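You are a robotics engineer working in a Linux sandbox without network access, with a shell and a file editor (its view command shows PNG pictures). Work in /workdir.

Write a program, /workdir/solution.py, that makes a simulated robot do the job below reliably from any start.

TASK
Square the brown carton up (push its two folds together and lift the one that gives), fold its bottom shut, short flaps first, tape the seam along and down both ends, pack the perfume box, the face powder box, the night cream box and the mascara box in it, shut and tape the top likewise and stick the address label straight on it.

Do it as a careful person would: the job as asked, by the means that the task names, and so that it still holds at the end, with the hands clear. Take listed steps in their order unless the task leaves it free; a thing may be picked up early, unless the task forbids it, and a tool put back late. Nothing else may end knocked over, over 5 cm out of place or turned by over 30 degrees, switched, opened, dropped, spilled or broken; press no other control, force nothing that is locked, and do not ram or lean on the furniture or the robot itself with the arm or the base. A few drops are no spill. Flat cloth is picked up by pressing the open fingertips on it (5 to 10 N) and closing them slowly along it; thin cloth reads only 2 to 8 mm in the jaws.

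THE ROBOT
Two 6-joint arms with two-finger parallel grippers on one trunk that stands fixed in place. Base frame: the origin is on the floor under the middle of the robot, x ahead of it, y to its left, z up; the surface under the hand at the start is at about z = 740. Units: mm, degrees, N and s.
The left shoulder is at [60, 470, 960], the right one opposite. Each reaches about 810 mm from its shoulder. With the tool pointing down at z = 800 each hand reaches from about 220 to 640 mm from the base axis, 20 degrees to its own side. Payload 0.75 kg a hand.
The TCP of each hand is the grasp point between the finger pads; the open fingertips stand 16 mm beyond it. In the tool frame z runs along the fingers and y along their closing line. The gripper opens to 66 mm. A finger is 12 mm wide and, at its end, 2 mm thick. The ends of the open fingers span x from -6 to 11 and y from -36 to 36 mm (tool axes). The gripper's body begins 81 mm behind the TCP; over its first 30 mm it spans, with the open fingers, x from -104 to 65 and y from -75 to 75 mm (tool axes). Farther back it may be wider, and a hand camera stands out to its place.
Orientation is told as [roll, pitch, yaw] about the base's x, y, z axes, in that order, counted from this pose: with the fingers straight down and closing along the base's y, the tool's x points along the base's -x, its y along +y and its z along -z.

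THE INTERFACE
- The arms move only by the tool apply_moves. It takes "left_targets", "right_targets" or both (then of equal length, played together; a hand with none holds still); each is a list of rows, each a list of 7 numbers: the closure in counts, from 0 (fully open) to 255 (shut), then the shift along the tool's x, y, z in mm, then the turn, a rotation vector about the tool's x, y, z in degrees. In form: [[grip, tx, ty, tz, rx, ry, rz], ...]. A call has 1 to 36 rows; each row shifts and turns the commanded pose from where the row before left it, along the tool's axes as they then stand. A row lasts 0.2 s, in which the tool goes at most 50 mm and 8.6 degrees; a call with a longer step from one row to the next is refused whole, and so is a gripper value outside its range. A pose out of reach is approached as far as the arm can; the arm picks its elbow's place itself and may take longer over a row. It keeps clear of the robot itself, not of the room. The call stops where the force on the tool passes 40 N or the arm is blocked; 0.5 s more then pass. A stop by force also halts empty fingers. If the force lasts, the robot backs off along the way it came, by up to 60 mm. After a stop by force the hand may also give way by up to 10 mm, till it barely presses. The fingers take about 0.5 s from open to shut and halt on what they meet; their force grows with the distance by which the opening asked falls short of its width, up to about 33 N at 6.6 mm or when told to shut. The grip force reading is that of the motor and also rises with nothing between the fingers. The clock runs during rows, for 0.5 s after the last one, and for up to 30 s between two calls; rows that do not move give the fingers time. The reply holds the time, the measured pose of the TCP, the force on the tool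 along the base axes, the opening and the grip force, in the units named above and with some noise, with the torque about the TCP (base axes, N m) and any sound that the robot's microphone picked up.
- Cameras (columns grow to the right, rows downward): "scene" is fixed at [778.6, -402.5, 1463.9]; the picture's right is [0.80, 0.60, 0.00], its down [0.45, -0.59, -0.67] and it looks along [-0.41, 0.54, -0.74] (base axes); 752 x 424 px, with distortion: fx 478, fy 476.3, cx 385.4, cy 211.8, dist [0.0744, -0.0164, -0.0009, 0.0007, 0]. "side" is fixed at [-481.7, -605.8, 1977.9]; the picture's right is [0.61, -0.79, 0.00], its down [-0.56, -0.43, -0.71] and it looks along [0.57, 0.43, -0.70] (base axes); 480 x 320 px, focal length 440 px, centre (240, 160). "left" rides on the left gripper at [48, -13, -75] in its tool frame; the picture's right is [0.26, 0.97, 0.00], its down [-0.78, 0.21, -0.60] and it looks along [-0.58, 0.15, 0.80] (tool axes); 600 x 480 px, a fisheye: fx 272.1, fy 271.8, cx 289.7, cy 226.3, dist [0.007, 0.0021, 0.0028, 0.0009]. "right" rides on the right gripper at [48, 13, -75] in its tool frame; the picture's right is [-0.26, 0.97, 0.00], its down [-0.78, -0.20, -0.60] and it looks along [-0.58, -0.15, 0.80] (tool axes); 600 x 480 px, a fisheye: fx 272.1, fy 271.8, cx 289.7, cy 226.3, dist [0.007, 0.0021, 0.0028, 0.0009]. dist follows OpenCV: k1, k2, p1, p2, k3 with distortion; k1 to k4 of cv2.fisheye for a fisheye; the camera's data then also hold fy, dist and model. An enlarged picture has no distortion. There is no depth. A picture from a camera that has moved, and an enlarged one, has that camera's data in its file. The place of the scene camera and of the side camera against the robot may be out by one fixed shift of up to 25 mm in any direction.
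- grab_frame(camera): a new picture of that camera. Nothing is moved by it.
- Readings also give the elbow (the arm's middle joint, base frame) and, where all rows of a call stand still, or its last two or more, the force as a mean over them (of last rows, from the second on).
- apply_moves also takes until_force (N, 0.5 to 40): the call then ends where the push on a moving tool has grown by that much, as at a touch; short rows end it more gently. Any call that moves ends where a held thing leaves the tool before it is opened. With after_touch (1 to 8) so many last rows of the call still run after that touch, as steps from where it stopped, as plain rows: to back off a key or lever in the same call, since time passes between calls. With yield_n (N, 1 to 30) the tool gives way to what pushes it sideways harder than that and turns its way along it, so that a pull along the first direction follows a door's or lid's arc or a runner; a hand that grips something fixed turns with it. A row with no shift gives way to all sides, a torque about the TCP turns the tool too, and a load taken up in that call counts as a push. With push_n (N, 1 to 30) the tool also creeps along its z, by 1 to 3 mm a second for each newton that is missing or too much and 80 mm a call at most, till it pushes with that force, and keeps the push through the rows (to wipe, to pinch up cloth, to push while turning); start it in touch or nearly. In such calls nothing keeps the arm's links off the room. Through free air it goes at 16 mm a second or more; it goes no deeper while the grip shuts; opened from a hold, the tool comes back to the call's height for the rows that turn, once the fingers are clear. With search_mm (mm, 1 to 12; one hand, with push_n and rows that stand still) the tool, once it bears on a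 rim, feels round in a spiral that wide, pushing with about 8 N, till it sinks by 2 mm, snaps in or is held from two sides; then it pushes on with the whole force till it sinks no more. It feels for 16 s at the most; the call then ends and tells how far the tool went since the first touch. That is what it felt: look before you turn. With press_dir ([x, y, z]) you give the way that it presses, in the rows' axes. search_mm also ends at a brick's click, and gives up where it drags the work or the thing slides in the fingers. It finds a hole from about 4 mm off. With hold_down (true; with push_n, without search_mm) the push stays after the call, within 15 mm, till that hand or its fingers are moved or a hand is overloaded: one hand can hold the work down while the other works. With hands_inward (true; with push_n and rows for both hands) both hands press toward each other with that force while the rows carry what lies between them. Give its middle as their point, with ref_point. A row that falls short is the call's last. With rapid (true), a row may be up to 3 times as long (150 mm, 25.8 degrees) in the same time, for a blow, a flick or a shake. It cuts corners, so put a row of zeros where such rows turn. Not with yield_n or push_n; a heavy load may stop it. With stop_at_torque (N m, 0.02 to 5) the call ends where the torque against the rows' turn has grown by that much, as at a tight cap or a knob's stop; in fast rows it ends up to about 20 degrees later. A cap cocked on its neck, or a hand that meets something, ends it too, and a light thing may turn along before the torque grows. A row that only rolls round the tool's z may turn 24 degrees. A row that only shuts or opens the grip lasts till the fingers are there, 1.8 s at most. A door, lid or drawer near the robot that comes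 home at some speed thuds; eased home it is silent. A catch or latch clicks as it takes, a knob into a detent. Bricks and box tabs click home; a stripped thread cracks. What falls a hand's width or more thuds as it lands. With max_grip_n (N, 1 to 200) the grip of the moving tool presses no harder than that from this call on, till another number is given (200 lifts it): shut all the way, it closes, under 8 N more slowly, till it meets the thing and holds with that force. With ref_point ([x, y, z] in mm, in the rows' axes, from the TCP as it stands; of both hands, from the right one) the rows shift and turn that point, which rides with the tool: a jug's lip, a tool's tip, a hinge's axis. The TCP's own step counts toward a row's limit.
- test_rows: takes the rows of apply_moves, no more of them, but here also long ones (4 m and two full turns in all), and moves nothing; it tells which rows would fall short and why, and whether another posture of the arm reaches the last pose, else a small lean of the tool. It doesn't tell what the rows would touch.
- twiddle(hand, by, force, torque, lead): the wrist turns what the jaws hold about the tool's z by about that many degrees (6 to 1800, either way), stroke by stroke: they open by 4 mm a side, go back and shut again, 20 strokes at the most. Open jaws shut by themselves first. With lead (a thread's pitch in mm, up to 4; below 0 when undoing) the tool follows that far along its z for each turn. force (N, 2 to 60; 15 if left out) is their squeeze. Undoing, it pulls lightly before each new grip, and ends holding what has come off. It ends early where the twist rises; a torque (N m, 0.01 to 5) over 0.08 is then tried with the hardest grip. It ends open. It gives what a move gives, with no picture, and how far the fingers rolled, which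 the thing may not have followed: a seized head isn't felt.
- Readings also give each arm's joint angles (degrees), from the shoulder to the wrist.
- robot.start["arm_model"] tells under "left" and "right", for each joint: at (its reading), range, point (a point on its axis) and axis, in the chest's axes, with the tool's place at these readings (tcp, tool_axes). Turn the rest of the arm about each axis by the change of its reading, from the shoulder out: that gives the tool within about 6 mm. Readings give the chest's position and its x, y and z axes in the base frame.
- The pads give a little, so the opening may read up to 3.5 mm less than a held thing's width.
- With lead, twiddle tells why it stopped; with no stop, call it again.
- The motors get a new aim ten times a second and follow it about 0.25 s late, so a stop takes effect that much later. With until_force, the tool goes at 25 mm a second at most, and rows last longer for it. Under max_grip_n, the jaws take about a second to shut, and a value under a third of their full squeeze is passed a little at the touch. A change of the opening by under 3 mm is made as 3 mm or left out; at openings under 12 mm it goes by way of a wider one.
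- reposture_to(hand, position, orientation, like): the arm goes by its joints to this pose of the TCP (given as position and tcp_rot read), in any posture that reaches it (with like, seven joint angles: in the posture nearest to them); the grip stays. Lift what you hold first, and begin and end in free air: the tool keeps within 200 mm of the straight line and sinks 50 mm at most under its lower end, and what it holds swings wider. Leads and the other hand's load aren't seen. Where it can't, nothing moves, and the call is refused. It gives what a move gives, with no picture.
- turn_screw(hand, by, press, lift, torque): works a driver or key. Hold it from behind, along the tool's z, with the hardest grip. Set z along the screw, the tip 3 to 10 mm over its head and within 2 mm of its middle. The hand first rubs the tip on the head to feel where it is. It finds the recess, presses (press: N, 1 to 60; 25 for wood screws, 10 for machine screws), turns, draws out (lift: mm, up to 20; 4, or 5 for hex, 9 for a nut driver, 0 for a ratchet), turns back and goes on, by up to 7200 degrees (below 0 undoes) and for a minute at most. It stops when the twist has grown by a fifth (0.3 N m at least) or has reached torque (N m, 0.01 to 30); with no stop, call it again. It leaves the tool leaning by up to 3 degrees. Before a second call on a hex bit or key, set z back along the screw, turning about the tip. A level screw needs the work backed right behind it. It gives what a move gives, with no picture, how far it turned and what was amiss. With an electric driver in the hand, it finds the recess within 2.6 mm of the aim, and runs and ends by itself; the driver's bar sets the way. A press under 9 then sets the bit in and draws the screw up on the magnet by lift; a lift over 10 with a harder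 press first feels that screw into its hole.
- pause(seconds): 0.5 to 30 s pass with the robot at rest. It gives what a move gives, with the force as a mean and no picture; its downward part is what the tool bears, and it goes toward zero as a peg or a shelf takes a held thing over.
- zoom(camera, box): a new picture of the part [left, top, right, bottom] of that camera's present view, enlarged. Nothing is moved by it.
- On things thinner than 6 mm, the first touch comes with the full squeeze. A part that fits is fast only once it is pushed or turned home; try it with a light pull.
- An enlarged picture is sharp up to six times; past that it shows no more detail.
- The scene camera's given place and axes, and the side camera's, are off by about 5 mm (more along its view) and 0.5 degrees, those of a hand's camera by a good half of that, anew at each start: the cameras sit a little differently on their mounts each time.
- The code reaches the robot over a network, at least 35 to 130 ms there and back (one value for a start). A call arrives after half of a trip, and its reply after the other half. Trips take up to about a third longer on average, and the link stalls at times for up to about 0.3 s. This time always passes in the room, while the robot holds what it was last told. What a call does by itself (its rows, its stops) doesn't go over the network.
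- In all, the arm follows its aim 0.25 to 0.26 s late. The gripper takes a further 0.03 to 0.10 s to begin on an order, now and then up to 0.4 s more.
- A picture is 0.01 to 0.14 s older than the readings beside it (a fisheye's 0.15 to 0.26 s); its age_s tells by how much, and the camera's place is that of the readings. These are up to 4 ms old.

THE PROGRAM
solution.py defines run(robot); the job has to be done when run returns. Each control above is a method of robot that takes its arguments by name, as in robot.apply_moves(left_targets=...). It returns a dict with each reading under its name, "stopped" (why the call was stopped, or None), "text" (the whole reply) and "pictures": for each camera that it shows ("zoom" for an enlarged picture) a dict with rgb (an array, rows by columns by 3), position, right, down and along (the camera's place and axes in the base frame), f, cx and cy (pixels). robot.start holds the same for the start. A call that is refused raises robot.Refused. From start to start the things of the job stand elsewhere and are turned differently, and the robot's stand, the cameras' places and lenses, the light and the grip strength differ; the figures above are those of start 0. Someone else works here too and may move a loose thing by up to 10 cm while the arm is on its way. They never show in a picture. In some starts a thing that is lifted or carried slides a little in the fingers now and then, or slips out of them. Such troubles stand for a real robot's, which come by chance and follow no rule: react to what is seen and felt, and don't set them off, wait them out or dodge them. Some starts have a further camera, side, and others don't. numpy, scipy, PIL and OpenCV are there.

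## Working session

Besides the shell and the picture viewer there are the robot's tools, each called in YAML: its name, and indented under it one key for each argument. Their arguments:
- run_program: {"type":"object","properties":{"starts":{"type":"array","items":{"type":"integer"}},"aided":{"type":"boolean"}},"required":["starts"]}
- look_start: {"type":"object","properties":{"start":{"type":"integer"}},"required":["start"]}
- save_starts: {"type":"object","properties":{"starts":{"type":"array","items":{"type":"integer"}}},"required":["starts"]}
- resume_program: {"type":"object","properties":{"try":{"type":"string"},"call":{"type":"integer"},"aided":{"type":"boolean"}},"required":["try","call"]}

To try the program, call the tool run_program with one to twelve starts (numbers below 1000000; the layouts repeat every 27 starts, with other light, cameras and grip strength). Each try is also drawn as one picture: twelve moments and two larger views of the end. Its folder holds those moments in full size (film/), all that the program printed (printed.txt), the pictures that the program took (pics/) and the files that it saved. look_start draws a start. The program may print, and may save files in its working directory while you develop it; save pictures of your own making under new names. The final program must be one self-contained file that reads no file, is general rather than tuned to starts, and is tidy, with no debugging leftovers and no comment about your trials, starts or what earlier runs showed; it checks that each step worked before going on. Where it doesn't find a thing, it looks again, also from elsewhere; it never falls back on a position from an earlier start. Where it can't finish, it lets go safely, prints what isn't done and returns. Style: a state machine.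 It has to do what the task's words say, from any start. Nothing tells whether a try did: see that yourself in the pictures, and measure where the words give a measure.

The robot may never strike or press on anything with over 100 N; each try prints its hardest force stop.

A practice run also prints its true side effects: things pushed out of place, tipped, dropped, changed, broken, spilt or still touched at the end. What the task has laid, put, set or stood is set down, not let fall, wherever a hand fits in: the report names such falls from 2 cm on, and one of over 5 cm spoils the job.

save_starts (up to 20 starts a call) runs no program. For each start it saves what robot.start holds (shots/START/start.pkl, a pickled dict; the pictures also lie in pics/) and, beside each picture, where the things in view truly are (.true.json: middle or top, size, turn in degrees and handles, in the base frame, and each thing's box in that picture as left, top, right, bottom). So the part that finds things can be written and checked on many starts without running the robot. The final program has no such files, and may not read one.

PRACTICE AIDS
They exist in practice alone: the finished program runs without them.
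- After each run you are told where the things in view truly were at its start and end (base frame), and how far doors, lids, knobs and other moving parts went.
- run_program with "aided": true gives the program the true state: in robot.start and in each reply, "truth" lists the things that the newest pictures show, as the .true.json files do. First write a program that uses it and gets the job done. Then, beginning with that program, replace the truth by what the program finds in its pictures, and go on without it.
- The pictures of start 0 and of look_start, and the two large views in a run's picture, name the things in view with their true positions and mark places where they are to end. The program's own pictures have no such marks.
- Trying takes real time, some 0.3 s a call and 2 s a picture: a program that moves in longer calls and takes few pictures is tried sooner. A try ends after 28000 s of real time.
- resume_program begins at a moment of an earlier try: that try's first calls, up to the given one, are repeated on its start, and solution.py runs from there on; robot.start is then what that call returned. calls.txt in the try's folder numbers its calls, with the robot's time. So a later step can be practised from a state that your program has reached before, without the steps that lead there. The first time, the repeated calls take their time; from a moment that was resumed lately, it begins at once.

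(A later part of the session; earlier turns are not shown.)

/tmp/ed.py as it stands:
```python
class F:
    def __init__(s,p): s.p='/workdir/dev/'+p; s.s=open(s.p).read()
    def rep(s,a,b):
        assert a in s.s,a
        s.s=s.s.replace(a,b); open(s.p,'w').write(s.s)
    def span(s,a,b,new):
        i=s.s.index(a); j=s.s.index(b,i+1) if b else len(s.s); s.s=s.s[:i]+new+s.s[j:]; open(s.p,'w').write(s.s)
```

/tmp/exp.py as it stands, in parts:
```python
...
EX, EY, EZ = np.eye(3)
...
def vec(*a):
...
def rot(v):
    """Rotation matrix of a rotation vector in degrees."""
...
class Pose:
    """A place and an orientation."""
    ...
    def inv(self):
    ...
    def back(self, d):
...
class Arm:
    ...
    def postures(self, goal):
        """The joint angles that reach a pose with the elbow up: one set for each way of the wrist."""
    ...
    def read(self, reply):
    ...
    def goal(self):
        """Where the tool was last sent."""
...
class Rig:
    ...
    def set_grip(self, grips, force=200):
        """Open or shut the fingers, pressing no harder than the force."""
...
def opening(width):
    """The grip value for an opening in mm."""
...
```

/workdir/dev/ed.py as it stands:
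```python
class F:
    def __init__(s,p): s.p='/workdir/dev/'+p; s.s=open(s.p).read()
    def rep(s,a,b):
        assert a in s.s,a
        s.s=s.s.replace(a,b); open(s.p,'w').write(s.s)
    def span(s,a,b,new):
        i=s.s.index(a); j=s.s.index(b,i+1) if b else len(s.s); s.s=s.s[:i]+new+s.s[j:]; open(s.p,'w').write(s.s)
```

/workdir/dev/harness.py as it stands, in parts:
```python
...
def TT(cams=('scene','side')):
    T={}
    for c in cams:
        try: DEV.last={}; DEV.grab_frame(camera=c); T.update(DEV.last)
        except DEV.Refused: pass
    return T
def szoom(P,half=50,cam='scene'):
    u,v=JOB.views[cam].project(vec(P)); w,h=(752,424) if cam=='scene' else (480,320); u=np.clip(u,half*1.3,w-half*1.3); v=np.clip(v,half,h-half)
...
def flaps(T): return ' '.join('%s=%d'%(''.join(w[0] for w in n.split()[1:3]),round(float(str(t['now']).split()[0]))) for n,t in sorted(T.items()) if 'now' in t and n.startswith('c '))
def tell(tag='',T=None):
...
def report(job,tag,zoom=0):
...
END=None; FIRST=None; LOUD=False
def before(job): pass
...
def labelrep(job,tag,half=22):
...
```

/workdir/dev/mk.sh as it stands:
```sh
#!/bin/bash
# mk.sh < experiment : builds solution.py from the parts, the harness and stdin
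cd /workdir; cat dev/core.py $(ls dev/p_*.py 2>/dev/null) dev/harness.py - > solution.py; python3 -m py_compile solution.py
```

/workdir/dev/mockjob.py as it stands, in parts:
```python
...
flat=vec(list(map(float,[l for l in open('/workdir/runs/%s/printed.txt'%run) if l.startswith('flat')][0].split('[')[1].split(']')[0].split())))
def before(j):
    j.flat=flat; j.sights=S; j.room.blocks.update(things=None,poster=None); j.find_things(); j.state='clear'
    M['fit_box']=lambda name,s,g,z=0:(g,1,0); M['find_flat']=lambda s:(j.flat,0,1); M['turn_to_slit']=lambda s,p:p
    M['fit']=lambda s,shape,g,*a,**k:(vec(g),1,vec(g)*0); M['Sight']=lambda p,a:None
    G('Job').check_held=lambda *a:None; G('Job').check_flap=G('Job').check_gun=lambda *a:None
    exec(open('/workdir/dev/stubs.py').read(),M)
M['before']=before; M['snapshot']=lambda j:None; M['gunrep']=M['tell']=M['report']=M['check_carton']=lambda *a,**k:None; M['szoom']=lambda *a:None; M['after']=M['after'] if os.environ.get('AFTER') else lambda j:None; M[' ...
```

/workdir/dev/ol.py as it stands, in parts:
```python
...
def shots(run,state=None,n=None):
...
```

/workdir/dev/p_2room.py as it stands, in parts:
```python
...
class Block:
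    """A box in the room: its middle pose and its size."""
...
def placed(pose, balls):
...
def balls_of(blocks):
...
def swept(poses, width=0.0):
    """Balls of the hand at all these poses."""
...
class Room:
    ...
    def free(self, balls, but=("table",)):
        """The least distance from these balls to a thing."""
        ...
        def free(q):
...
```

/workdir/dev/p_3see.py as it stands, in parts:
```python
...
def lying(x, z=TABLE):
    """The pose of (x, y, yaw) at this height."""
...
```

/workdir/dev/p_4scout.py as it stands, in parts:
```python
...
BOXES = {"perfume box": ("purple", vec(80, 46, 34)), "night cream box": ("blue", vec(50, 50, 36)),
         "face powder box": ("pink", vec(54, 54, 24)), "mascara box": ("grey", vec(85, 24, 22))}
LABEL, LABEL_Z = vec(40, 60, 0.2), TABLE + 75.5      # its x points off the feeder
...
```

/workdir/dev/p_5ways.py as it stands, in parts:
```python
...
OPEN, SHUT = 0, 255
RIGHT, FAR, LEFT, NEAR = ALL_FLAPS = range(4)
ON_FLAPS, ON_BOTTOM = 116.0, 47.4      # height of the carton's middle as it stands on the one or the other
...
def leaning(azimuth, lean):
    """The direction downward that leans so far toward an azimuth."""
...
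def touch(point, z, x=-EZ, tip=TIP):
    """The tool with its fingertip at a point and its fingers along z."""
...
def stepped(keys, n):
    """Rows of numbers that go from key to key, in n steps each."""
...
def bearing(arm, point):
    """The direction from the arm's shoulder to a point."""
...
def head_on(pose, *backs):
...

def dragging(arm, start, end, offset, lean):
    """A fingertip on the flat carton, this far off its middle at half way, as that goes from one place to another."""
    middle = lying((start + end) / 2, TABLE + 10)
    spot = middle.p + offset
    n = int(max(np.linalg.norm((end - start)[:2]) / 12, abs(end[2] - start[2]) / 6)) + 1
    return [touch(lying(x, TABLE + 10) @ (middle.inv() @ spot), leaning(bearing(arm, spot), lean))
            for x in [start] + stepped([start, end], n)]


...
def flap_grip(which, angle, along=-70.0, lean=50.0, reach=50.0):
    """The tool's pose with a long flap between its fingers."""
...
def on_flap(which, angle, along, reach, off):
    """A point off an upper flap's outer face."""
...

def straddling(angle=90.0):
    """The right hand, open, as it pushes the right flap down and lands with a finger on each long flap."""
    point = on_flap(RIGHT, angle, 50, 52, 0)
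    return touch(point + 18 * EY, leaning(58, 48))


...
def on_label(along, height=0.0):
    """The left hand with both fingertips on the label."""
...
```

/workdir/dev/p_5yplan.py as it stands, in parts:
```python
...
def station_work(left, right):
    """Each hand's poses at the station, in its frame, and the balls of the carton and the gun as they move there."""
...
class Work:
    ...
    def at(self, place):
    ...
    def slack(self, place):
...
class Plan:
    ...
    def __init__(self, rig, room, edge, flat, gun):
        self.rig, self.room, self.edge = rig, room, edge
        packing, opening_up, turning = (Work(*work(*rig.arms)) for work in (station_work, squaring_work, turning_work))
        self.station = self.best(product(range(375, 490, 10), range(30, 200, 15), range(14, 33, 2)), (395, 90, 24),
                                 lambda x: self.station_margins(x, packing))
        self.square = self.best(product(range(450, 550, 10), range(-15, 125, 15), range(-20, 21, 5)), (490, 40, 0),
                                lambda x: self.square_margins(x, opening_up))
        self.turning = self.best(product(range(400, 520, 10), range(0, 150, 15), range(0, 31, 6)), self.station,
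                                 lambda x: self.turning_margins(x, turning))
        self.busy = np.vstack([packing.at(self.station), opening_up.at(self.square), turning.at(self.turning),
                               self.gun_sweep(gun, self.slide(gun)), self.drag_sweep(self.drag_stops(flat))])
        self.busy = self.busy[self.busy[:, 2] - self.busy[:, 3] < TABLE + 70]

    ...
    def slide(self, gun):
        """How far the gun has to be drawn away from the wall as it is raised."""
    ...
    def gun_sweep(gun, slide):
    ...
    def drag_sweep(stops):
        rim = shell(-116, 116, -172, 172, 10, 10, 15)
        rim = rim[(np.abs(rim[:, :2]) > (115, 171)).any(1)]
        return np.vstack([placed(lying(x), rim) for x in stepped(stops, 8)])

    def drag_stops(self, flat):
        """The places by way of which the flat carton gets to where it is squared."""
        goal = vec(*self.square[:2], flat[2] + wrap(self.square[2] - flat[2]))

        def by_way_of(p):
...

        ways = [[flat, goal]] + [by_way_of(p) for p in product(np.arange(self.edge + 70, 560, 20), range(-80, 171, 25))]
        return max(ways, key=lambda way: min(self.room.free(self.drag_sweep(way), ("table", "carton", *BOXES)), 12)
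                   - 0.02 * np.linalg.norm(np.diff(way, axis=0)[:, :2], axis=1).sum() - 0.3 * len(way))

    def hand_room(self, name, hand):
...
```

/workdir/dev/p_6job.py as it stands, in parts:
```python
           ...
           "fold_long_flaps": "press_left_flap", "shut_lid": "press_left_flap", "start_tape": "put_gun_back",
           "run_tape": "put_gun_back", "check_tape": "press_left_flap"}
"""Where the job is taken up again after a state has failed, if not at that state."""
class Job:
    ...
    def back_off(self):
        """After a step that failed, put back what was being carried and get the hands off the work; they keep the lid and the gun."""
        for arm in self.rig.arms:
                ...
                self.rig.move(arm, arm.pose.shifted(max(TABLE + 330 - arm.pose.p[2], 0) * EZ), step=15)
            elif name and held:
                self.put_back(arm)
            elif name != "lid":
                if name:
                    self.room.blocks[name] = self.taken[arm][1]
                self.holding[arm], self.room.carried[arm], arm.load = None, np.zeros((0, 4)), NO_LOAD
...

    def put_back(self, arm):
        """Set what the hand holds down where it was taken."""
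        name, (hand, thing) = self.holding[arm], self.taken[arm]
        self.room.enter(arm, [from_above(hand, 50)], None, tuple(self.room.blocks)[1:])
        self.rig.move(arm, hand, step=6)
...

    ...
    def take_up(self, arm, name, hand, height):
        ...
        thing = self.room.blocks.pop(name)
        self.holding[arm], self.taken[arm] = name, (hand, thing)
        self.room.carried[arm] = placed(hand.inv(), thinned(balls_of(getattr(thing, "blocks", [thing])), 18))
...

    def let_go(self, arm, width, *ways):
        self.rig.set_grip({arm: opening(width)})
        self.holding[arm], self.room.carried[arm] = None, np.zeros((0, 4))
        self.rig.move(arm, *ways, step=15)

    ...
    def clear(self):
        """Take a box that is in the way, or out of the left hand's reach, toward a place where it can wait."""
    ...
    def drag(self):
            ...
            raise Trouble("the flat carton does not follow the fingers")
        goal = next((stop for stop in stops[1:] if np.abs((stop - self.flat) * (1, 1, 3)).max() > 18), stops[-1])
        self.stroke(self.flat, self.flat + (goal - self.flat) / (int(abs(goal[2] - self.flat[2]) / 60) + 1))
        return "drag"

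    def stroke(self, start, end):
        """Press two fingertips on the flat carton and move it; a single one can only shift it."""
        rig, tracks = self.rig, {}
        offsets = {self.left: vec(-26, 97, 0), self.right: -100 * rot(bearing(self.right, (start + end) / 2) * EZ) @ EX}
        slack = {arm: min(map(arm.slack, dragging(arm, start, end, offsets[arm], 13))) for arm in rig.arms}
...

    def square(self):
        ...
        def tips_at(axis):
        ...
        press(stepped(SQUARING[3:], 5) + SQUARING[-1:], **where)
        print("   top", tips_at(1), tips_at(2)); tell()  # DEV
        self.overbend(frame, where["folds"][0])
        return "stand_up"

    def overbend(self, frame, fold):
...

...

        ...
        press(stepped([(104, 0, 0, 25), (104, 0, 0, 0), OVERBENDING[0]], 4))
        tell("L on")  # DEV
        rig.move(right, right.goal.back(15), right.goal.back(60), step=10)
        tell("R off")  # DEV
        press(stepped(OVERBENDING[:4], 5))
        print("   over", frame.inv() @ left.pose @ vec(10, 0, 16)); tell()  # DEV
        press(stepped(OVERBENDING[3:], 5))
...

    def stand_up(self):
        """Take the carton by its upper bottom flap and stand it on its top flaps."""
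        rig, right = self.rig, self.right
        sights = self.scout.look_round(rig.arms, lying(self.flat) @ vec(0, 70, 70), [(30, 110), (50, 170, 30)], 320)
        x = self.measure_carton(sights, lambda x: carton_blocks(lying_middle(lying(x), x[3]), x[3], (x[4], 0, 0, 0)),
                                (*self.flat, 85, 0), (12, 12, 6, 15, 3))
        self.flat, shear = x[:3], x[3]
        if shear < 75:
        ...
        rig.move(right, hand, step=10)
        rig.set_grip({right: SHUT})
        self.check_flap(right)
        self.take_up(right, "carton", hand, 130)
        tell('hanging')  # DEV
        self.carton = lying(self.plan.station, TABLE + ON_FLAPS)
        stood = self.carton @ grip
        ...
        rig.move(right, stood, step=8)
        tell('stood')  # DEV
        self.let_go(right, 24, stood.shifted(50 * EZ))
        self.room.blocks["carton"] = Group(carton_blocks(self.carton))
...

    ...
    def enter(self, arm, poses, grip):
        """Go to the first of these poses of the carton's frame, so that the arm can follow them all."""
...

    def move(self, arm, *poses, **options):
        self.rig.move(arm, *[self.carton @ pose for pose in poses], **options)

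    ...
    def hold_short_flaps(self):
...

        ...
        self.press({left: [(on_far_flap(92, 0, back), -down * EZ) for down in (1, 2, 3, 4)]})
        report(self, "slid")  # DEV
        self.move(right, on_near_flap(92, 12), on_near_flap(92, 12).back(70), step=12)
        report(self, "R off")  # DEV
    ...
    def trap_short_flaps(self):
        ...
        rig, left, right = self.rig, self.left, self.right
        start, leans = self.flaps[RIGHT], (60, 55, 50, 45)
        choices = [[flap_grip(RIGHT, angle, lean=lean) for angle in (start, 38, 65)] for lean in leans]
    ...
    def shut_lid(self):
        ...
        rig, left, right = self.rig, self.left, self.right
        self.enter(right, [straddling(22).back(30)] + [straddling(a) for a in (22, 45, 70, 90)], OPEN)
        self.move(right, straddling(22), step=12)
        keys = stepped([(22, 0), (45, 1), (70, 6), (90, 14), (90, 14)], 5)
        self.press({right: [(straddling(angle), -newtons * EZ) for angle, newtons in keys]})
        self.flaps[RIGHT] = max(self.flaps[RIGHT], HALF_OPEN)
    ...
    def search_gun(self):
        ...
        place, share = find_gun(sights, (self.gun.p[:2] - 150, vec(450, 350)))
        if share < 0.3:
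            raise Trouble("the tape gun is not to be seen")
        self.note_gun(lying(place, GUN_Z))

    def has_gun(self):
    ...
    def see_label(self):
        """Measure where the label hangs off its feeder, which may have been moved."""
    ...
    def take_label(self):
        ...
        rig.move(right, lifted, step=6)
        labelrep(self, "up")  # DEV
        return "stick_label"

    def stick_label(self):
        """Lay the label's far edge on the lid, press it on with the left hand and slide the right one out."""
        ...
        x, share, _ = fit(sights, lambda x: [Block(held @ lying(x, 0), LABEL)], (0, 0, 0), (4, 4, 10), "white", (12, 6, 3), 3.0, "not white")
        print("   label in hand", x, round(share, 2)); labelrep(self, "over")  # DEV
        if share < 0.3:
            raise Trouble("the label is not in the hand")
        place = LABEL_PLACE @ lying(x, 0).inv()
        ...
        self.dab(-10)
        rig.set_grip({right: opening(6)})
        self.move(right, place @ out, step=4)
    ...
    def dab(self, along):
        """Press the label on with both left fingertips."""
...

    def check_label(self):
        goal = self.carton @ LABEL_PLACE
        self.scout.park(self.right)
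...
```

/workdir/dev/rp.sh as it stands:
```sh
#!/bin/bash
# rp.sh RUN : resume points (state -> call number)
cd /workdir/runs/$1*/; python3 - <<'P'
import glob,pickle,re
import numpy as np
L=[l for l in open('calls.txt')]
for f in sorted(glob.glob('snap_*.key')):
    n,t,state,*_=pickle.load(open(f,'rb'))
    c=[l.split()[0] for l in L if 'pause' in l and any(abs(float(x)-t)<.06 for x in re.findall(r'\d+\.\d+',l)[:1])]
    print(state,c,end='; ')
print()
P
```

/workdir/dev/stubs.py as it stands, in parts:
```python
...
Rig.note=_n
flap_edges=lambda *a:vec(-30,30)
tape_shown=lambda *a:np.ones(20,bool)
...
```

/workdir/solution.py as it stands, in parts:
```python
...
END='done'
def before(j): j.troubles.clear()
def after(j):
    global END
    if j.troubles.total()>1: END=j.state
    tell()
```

```bash
cd /workdir; for r in 106_start1 073_start22 106_start12 106_start4; do grep -m3 "best" /tmp/mock/$r.txt | tr -s ' ' | tr '\n' ';'; echo; done; cd dev; python3 - <<'E'
from ed import F
f=F('p_5ways.py')
f.rep('''def dragging(''','''def drag_offset(arm, start, end):
    return vec(-26, 97, 0) if arm.side > 0 else -100 * rot(bearing(arm, (start + end) / 2) * EZ) @ EX


def dragging(''')
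f.rep('''def straddling(angle=90.0):
    """The right hand, open, as it pushes the right flap down and lands with a finger on each long flap."""
    point = on_flap(RIGHT, angle, 50, 52, 0)
    return touch(point + 18 * EY, leaning(58, 48))''','''def straddling(angle=90.0, along=50.0):
    """The right hand, open, as it pushes the right flap down and lands with a finger on each long flap."""
    point = on_flap(RIGHT, angle, along, 52, 0)
    return touch(point + 18 * EY, leaning(58, 48))''')
f=F('p_5yplan.py')
f.rep('''        self.busy = np.vstack([packing.at(self.station), opening_up.at(self.square), turning.at(self.turning),
                               self.gun_sweep(gun, self.slide(gun)), self.drag_sweep(self.drag_stops(flat))])
''','''        stops = self.drag_stops(flat)
        hands = [hand for arm in rig.arms for leg in zip(stops, stops[1:]) for hand in dragging(arm, *leg, drag_offset(arm, *leg), 13)]
        self.busy = np.vstack([packing.at(self.station), opening_up.at(self.square), turning.at(self.turning),
                               self.gun_sweep(gun, self.slide(gun)), self.drag_sweep(stops), swept(hands)])
''')
f.rep('''        return max(ways, key=lambda way: min(self.room.free(self.drag_sweep(way), ("table", "carton", *BOXES)), 12)
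                   - 0.02 * np.linalg.norm(np.diff(way, axis=0)[:, :2], axis=1).sum() - 0.3 * len(way))
''','''        way = max(ways, key=lambda way: min(self.room.free(self.drag_sweep(way), ("table", "carton", *BOXES)), 12)
                  - 0.02 * np.linalg.norm(np.diff(way, axis=0)[:, :2], axis=1).sum() - 0.3 * len(way))
        return [flat] + [stop for a, b in zip(way, way[1:]) for stop in stepped([a, b], int(abs(b[2] - a[2]) / 60) + 1)]
''')
f=F('p_6job.py')
f.rep('''        goal = next((stop for stop in stops[1:] if np.abs((stop - self.flat) * (1, 1, 3)).max() > 18), stops[-1])
        self.stroke(self.flat, self.flat + (goal - self.flat) / (int(abs(goal[2] - self.flat[2]) / 60) + 1))
''','''        self.stroke(self.flat, next((stop for stop in stops[1:] if np.abs((stop - self.flat) * (1, 1, 3)).max() > 18), stops[-1]))
''')
f.rep('offsets = {self.left: vec(-26, 97, 0), self.right: -100 * rot(bearing(self.right, (start + end) / 2) * EZ) @ EX}','offsets = {arm: drag_offset(arm, start, end) for arm in rig.arms}')
f.rep('''        self.enter(right, [straddling(22).back(30)] + [straddling(a) for a in (22, 45, 70, 90)], OPEN)
        self.move(right, straddling(22), step=12)
''','''        along = self.enter_any(right, lambda x: [straddling(22, x).back(30)] + [straddling(a, x) for a in (22, 45, 70, 90)], (50, 35, 20), OPEN)
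        self.move(right, straddling(22, along), step=12)
''')
f.rep('(straddling(angle), -newtons','(straddling(angle, along), -newtons')
f.rep('''    def move(self, arm, *poses''','''    def enter_any(self, arm, path, choices, grip):
        """The same for the path of the first choice that suits the arm; returns that choice."""
        return choices[self.room.enter(arm, [[self.carton @ pose for pose in path(choice)] for choice in choices], grip)]

    def move(self, arm, *poses''')
f.span("        start, leans = self.flaps[RIGHT], (60","        rig.set_grip({right: SHUT})",'''        start = self.flaps[RIGHT]

        def path(lean):
            return head_on(flap_grip(RIGHT, start, lean=lean), 65) + [flap_grip(RIGHT, angle, lean=lean) for angle in (38, 65)]

        self.lean = self.enter_any(right, path, (60, 55, 50, 45), opening(30))
        self.move(right, path(self.lean)[1], step=10)
''')
E
cd ..; (echo "END='done'"; cat dev/std.txt) | dev/mk.sh; dev/mj.sh 073_start22 106_start4
```

```text
 best [375. 105. 24.] [104. 39. 4. 25. 6.] clutter; best [450. 30. -5.] [139. 75. 14. 15.] feeder; best [400. 75. 12.] [74. 44. 15.] gun;
 best [385. 105. 22.] [58. 18. 23. 16. 18.] clutter; best [460. 60. -10.] [93. 46. 15. 15.] deck; best [400. 135. 0.] [18. 62. 14.] feeder;
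 best [395. 105. 26.] [120. 30. 5. 21. 3.] clutter; best [450. 30. -5.] [135. 75. 14. 15.] feeder; best [400. 75. 18.] [70. 18. 16.] feeder;
 best [385. 135. 26.] [110. 49. 10. 4. 7.] clutter; best [450. 90. -5.] [135. 34. 1. 15.] feeder; best [400. 0. 0.] [ 70. 110. 6.] feeder;
-- 073_start22
drag tight (-8, 'night cream box');drag: no room for the left hand
drag tight (-8, 'night cream box');drag: no room for the left hand
drag tight (-8, 'night cream box');drag: no room for the left hand
drag tight (-8, 'night cream box');drag: no room for the left hand
== end at done (call 144, 233 s) 8 to do
-- 106_start4
square tight (1, 'feeder');tip_over tight (1, 'feeder');pack tight (5, 'gun');trap_short_flaps: the right arm has no posture for its way
trap_short_flaps: the right arm has no posture for its way
trap_short_flaps: the right arm has no posture for its way
trap_short_flaps: the right arm has no posture for its way
== end at done (call 790, 1429 s) 2 to do
```

```bash
cd /workdir; grep -A14 -m1 "== drag" /tmp/mock/073_start22.txt | cut -c1-150; grep best /tmp/mock/073_start22.txt | tail -4; cat > /tmp/a.py <<'E'
exec(open('/workdir/dev/ol.py').read())
S,A=shots('106_start4','x'); L,R=A['left'],A['right']
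P,_=station_work(L,R); F=lying((385,135,26))
for a in (L,R): print(vec([a.slack(F@p) for p in P[a]]).round().astype(int))
C=F@Pose(ON_BOTTOM*EZ)
for along in (-70,-80):
  for lean in (70,65,60,50): print(along,lean,[(round(R.slack(C@flap_grip(RIGHT,a,along,lean))),[q.round() for q in R.postures(C@flap_grip(RIGHT,a,along,lean))][:1]) for a in (-37,65)])
for z in (ON_FLAPS,ON_BOTTOM):
  for al in (50,35,20): print(al,[round(R.slack(F@Pose(z*EZ)@straddling(a,al))) for a in (22,70,90)])
E
python3 /tmp/a.py
```

```text
== drag (call 87, 127 s)
   carton [508.9 131.2  -0.6] 1 [ 0.  0. -0.]
   enter left 0 [37. 44. 73.  1. 50. -6.] [46. 50. 70. -1. 48.  5.] 126
   stroke [508.9 131.2  -0.6] [460.   60.   -0.6] (array([-0. ,  0. , -0.1]), array([0., 0., 0.]))
== drag (call 101, 157 s)
   carton [460.   60.   -0.6] 1 [ 0.  0. -0.]
    tight (-8, 'night cream box')
   enter left 1 [40. 37. 86. -0. 55.  1.] [ 38.  21. 128.   0.  29.  -1.] -8
drag: no room for the left hand
== back_off (call 111, 179 s)
== drag (call 112, 179 s)
   carton [460.   60.   -0.6] 1 [ 0.  0. -0.]
    tight (-8, 'night cream box')
   enter left 1 [40. 37. 86. -0. 55.  1.] [ 38.  21. 128.   0.  29.  -1.] -8
drag: no room for the left hand
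   best [400. 135.   0.] [18. 62. 14.] feeder
   best [325.  300.    7.4] [ 20. 221.  15.  45.  36.  23.] perfume box
   best [445.  375.   26.2] [125. 159.  15.  15.  33.  15.] perfume box
   best [565.  375.   29.4] [251.  50.  15.  32.  44.  32.] mascara box
[294 333 333 320 305 306 297 263 206 153 121  98  92 181  92 148 181 154  93 105 158 273 229 327 242 242 257 334 333 323 286 218 148 107  78  61 176  61 132 176 154 114 129 174 328 242 115 136]
[ 97  65  10  30 141  31 110  57   9  19 181   9  22  83  83 112]
-70 70 [(165, [array([  67.,   35.,  109., -139.,   44., -165.])]), (31, [array([ 82.,  59.,  67., -93.,  72.,  59.])])]
-70 65 [(174, [array([  65.,   33.,  110., -142.,   38., -163.])]), (21, [array([ 82.,  61.,  61., -87.,  75.,  54.])])]
-70 60 [(181, [array([  63.,   31.,  110., -146.,   31., -161.])]), (9, [array([ 82.,  64.,  53., -82.,  79.,  48.])])]
-70 50 [(188, [array([  60.,   29.,  108., -159.,   17., -152.])]), (-16, [])]
-80 70 [(170, [array([  68.,   34.,  111., -139.,   46., -164.])]), (36, [array([ 83.,  58.,  69., -93.,  73.,  60.])])]
-80 65 [(180, [array([  66.,   32.,  112., -142.,   39., -163.])]), (26, [array([ 83.,  60.,  63., -87.,  76.,  55.])])]
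-80 60 [(188, [array([  64.,   30.,  112., -146.,   32., -161.])]), (14, [array([ 83.,  63.,  56., -82.,  79.,  50.])])]
-80 50 [(195, [array([  60.,   28.,  110., -158.,   18., -152.])]), (-11, [])]
50 [17, 9, 10]
35 [30, 23, 24]
20 [43, 36, 37]
50 [29, 13, 9]
35 [43, 26, 22]
20 [56, 39, 35]
```

```bash
cd /workdir/dev; python3 - <<'E'
from ed import F
f=F('p_5yplan.py')
f.rep('("table", "carton", *BOXES)), 12)','("table", "carton")), 12)')
f.rep('''        return np.vstack([placed(lying(x), rim) for x in stepped(stops, 8)])''','''        return np.vstack([placed(lying(x), rim) for a, b in zip(stops, stops[1:])
                          for x in stepped([a, b], int(np.abs((b - a) * (1, 1, 3)).max() / 12) + 1)])''')
f=F('p_6job.py')
f.rep('(60, 55, 50, 45), opening(30)','(60, 55, 50, 45, 65, 70), opening(30)')
f=F('stubs.py')
f.rep('flap_edges=lambda *a:vec(-30,30)','import itertools; _e=itertools.cycle((-13,0,0)); flap_edges=lambda *a:vec(-30,30)+next(_e)')
E
cd ..; (echo "END='done'"; cat dev/std.txt) | dev/mk.sh; dev/mj.sh 073_start22 106_start4; cat dev/s.py
```

```text
-- 073_start22
== end at done (call 934, 1563 s) 0 to do
-- 106_start4
square tight (1, 'feeder');tip_over tight (1, 'feeder');set_upright: no free way for the left arm
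pack tight (5, 'gun');start_tape tight (7, 'clutter');== end at done (call 940, 1571 s) 0 to do
"""s.py [RUNPREFIX..] : troubles and ends of the newest batch (or of these runs)"""
import sys,glob,os,re
ds=sorted(glob.glob('/workdir/runs/*/'))
a=sys.argv[1:] or ['1']
sel=ds[-int(a[0]):] if len(a[0])<3 else [d for d in ds if any(os.path.basename(d[:-1]).startswith(x) for x in a)]
for d in sel:
    L=[l.rstrip() for l in open(d+'printed.txt') if not l.startswith('-----')]; st=''; out=[]
    for l in L:
        if l.startswith('== ') and not l.startswith('== end'): st=l[3:].replace(' (call ','@').split(',')[0]
        elif re.match(r'[a-z_]+: |== end|Traceback|.*Error|Not done|The carton is|travel|   \[\d+ stop|   cpu|   search|   carton searched',l): out.append('   %s| %s'%(st,l.strip()[:150]))
    print(os.path.basename(d[:-1])); print('\n'.join(out))
```

```bash
cd /workdir; dev/rp.sh 105_start6; dev/rp.sh 104_start6
```

```text
stick_label ['1016']; done ['1050']; take_label ['973']; 
take_gun ['847']; tape ['879']; put_gun_back ['957']; put_gun_back ['970']; 
```

resume_program:
  try: "105_start6"
  call: 973
  aided: true

```text
start 6: the program ran to its end; ended at 1816 s after 98 calls; force stops 0; side effects: none; picture: runs/109_start6/film.png
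truly, at the start (base frame, mm): brown carton middle [414.0, 111.0, 742.0], turned -11.0 degrees; perfume box middle [448.0, 323.0, 757.0], turned 32.0 degrees; brown carton inside top [406.0, 72.0, 813.0], turned -11.0 degrees; face powder box middle [319.0, -188.0, 752.0], turned -19.0 degrees; night cream box middle [650.0, 291.0, 758.0], turned -28.0 degrees; mascara box middle [366.0, -92.0, 751.0], turned 139.0 degrees; address label middle [512.0, -186.0, 815.0], turned -61.0 degrees; brown carton left top flap middle [400.0, 193.0, 748.0], turned to 0.0 degrees (shut 90.0, open 0.0); brown carton front top flap middle [430.0, 191.0, 742.0], turned to 0.0 degrees (shut 90.0, open 0.0); brown carton left wall middle [385.0, 117.0, 748.0], turned to 2.0 degrees (shut 90.0, open 0.0); brown carton left bottom flap middle [369.0, 41.0, 748.0], turned to 0.0 degrees (shut 90.0, open 0.0); brown carton front bottom flap middle [398.0, 31.0, 742.0], turned to 0.0 degrees (shut 90.0, open 0.0); brown carton back top flap middle [567.0, 163.0, 751.0], turned to 0.0 degrees (shut 90.0, open 0.0); brown carton back wall middle [551.0, 83.0, 751.0], turned to 178.0 degrees (shut 90.0, open 0.0); brown carton back bottom flap middle [535.0, 4.0, 751.0], turned to 0.0 degrees (shut 90.0, open 0.0); red tape gun middle [507.0, 484.0, 769.0], turned 6.0 degrees
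truly, at the end (base frame, mm): brown carton middle [349.0, 158.0, 787.0], turned 28.0 degrees; address label middle [397.0, 59.0, 835.0], turned -62.0 degrees; purple sponge pack middle [355.0, -360.0, 785.0], turned -90.0 degrees; hook rack sign middle [395.0, -575.0, 766.0], turned -90.0 degrees; pink sponge pack middle [455.0, -360.0, 785.0], turned -90.0 degrees; red tape gun middle [513.0, 478.0, 769.0], turned 7.0 degrees; notched bar middle [330.0, -575.0, 749.0], turned -90.0 degrees; orange sponge pack middle [555.0, -360.0, 785.0], turned -90.0 degrees; hook rack base middle [515.0, -575.0, 751.0], turned -90.0 degrees
truly, parts that move: brown carton left top flap turns from 90 (shut) to 0 (open) degrees: 0 at the start, 0 to 90 on the way, 89.9 at the end; brown carton front top flap turns from 90 (shut) to 0 (open) degrees: 0 at the start, -85.5 to 90.3 on the way, 90.2 at the end; brown carton left wall turns from 90 (shut) to 0 (open) degrees: 2 at the start, 2 to 135 on the way, 90.2 at the end; brown carton left bottom flap turns from 90 (shut) to 0 (open) degrees: 0 at the start, 0 to 91.5 on the way, 89.7 at the end; brown carton front bottom flap turns from 90 (shut) to 0 (open) degrees: 0 at the start, -1.5 to 90.3 on the way, 90 at the end; brown carton back top flap turns from 90 (shut) to 0 (open) degrees: 0 at the start, -78.3 to 90.3 on the way, 90.2 at the end; brown carton back wall turns from 90 (shut) to 0 (open) degrees: 178 at the start, 45 to 178 on the way, 89.8 at the end; brown carton back bottom flap turns from 90 (shut) to 0 (open) degrees: 0 at the start, -1.5 to 90.3 on the way, 90 at the end
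heck_label (call 1048, 1783 s)
   label on lid [-0.7 -1.7  0.5] 0.99
  L end w 6.1 ('in tool', array([ 83.1, 527.8, 285.3]), 'on carton', array([  1.7, -36.1,  47.6]), 'yaw -89.9', 'tilt', 0, [60.0, 40.0, 0.0], [835.0, 835.0]) dev [-0. -0.  2.] [ 1.2  0.4 -2.7]
  T  [0. 0. 0.] hd 0.0 up 1.00 
== finish (call 1066, 1814 s)
  T  [0. 0. 0.] hd 0.0 up 1.00 
== end at done (call 1069, 1815 s) 7 to do
---------------------------------------------------------------------------------------------------------------------------------------------------------------------------------------------------------------------------------------------------------------------------------------------------------------------------------------------------------------------------------------------------------------------------------------------------------------------------------------------------------------------------------------------------------------------------------------------------------------------------------------------------------------------------------------------------------------------------------------------------------------------------------------------------------------------------------------------------------------------------------------------------------------------------------------------------------------------------------------------------------------------------------------------------------------------------------------------------------------------------------------------------------------------------------------------------------------------------------------------------------------------------------------------------------------------------------------------------------------------------------------------------------------------------------------------------------------------------------------------------------------------------------------------------------------------------------------------------------------------------------------------------------------------------------------------------------------------------------------------------------------------------------------------------------------------------------------------------------------------------------------------------------------------------------------------------------------------------------------------------------------------------------------------------------------------------------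---------------------------------------------------------------------------------------------------
```

```bash
cd /workdir; grep -v "^---" runs/109_start6/printed.txt | cut -c1-170 | head -24; python3 dev/m.py v/a.png 3 440 $(ls runs/109_start6/pics/*left.png | tail -3)
```

```text
restored (np.float64(0.44460839551833153), '/workdir/runs/105_start6/snap_971.key', 971, 1684.3)
== take_label (call 971, 1684 s)
   label [-2.7 -1.   0.5] 0.94
   enter right 0 [ 35.  30. 137.   6. -59. -91.] [ 34.  27. 128.   6. -47. -93.] 30
  L up w 0.2 ('in tool', array([ 2.5, -2.8, 29.4]), 'on carton', array([ -11.9, -307.3,   69.6]), 'yaw -88.9', 'tilt', 19, [60.0, 40.0, 0.0], [850.0, 864.0]) dev [-0. -0.
  T  [382.  93. 787.] hd 27.3 up 1.00 bb=90 bt=90 bw=90 lt=90
== stick_label (call 998, 1721 s)
   enter right 0 [ 71.  35.  91. -91.  37.  24.] [ 75.  35. 100. -99.  41.  38.] 32
travel right it found no way there; nothing moved [ 47.2  27.1 111.3 -24.7 -13.4 -49.2] [ 64.4  27.8  90.3 -66.5  31.2  -0.1]
travel right it found no way there; nothing moved [ 47.2  27.1 111.3 -24.7 -13.4 -49.2] [ 65.   20.9  88.2 -82.3  17.5 -13. ]
   label in hand [-0.9 -0.6  0.6] 0.91
  L over w 0.2 ('in tool', array([ 3.3, -0.4, 29. ]), 'on carton', array([  1.8, -33.9,  69.6]), 'yaw -88.9', 'tilt', 29, [60.0, 40.0, 0.0], [847.0, 867.0]) dev [-1. -0. 
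   enter left 0 [44. 43. 53. 14. 89. 71.] [44. 46. 59. 14. 80. 68.] 172
  L L off w 6.1 ('in tool', array([ 3.3,  0.1, 78.6]), 'on carton', array([  1.7, -36.1,  47.6]), 'yaw -89.9', 'tilt', 0, [60.0, 40.0, 0.0], [835.0, 835.0]) dev [ 1. -1. 
  T  [382.  94. 787.] hd 27.5 up 1.00 bb=90 bt=90 bw=90 ft=90 lt=90 lw=90 rt=90 rw=90
== check_label (call 1048, 1783 s)
   label on lid [-0.7 -1.7  0.5] 0.99
  L end w 6.1 ('in tool', array([ 83.1, 527.8, 285.3]), 'on carton', array([  1.7, -36.1,  47.6]), 'yaw -89.9', 'tilt', 0, [60.0, 40.0, 0.0], [835.0, 835.0]) dev [-0. -0.
  T  [0. 0. 0.] hd 0.0 up 1.00 
== finish (call 1066, 1814 s)
  T  [0. 0. 0.] hd 0.0 up 1.00 
== end at done (call 1069, 1815 s) 7 to do
```

View /workdir/v/a.png

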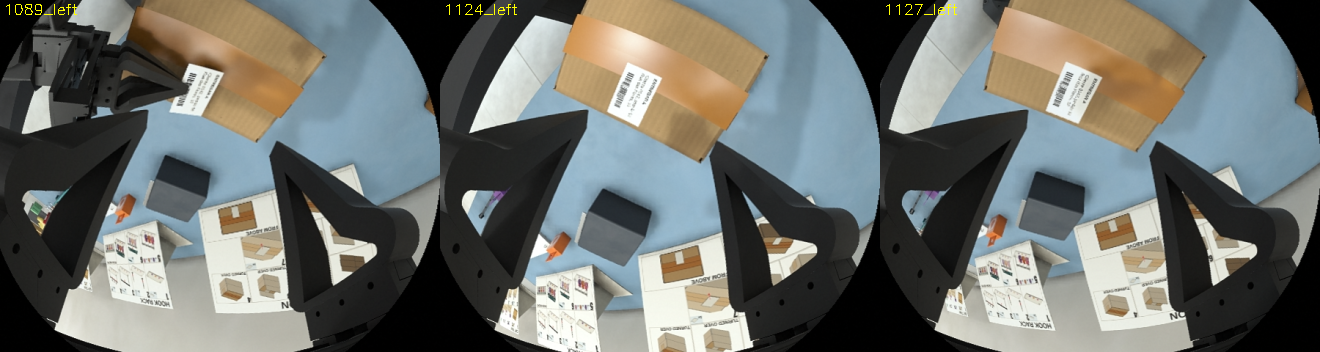

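```bash
cd /workdir/dev; python3 - <<'E'
from ed import F
f=F('p_6job.py')
f.rep('"check_tape": "press_left_flap"}','"check_tape": "press_left_flap", "lay_label": "take_label"}')
f.rep('''            elif name and held:
                self.put_back(arm)
            elif name != "lid":''','''            elif name in self.taken and held:
                self.put_back(arm)
            elif name not in ("lid", "label"):''')
f.rep('self.room.blocks[name] = self.taken[arm][1]','self.room.blocks[name] = self.taken[name][1]')
f.rep('''        name, (hand, thing) = self.holding[arm], self.taken[arm]
''','''        name = self.holding[arm]
        hand, thing = self.taken[name]
''')
f.rep('self.holding[arm], self.taken[arm] = name','self.holding[arm], self.taken[name] = name')
f.rep('''put back what was being carried and get the hands off the work; they keep the lid and the gun."""''','''put a box or the carton back and get the hands off the work, unless they are needed."""''')
f.rep('''        rig, right = self.rig, self.right
        self.see_label()
''','''        rig, right = self.rig, self.right
        if self.holding[right]:
            return "lay_label"
        self.see_label()
''')
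f.rep('''        labelrep(self, "up")  # DEV
        return "stick_label"

    def stick_label(self):''','''        self.holding[right], self.room.carried[right] = "label", placed(hand.inv(), balls_of([Block(label, LABEL)]))
        return "lay_label"

    def lay_label(self):''')
f.rep('''; labelrep(self, "over")  # DEV
        if share < 0.3:
''','''  # DEV
        if share < 0.3:
            self.holding[right] = None
''')
f.span('        rig.set_grip({right: opening(6)})','    def dab','''        self.let_go(right, 6, self.carton @ place @ out, step=4)
        return "press_label"

''')
f.rep('''    def let_go(self, arm, width, *ways):''','''    def let_go(self, arm, width, *ways, step=15):''')
f.rep('''        self.rig.move(arm, *ways, step=15)''','''        self.rig.move(arm, *ways, step=step)''')
f.rep('''    def check_label(self):
''','''    def press_label(self):
        for along in (2, 14):
            self.dab(along)
        self.move(self.left, on_label(along, 50), step=10)
        return "check_label"

    def check_label(self):
''')
f.rep('''        print("   top", tips_at(1), tips_at(2)); tell()  # DEV
''','''        print("   top", tips_at(1), tips_at(2))  # DEV
''')
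f.rep('''        tell("L on")  # DEV
''','')
f.rep('''@ vec(10, 0, 16)); tell()''','''@ vec(10, 0, 16))''')
f.rep('''        tell('hanging')  # DEV
        self.carton''','''        self.carton''')
f.rep('''        tell('stood')  # DEV
''','')
f.rep('''        report(self, "slid")  # DEV
''','')
f=F('harness.py')
f.rep('''        except DEV.Refused: pass
''','''        except DEV.Refused: pass
        if sum(k.startswith('c ') for k in T)>6: break
''')
open('std.txt','w').write('''def before(j): j.troubles.clear()
def after(j):
    global END
    if j.troubles.total()>2: END=j.state
    if j.state=='back_off': tell()
''')
E
cd ..; (echo "END='done'"; cat dev/std.txt) | dev/mk.sh; dev/mj.sh 073_start6 106_start18
```

```text
-- 073_start6
tip_over tight (-1, 'feeder');== end at done (call 959, 1609 s) 0 to do
-- 106_start18
square tight (3, 'perfume box');start_tape tight (1, 'clutter');== end at done (call 902, 1508 s) 0 to do
```

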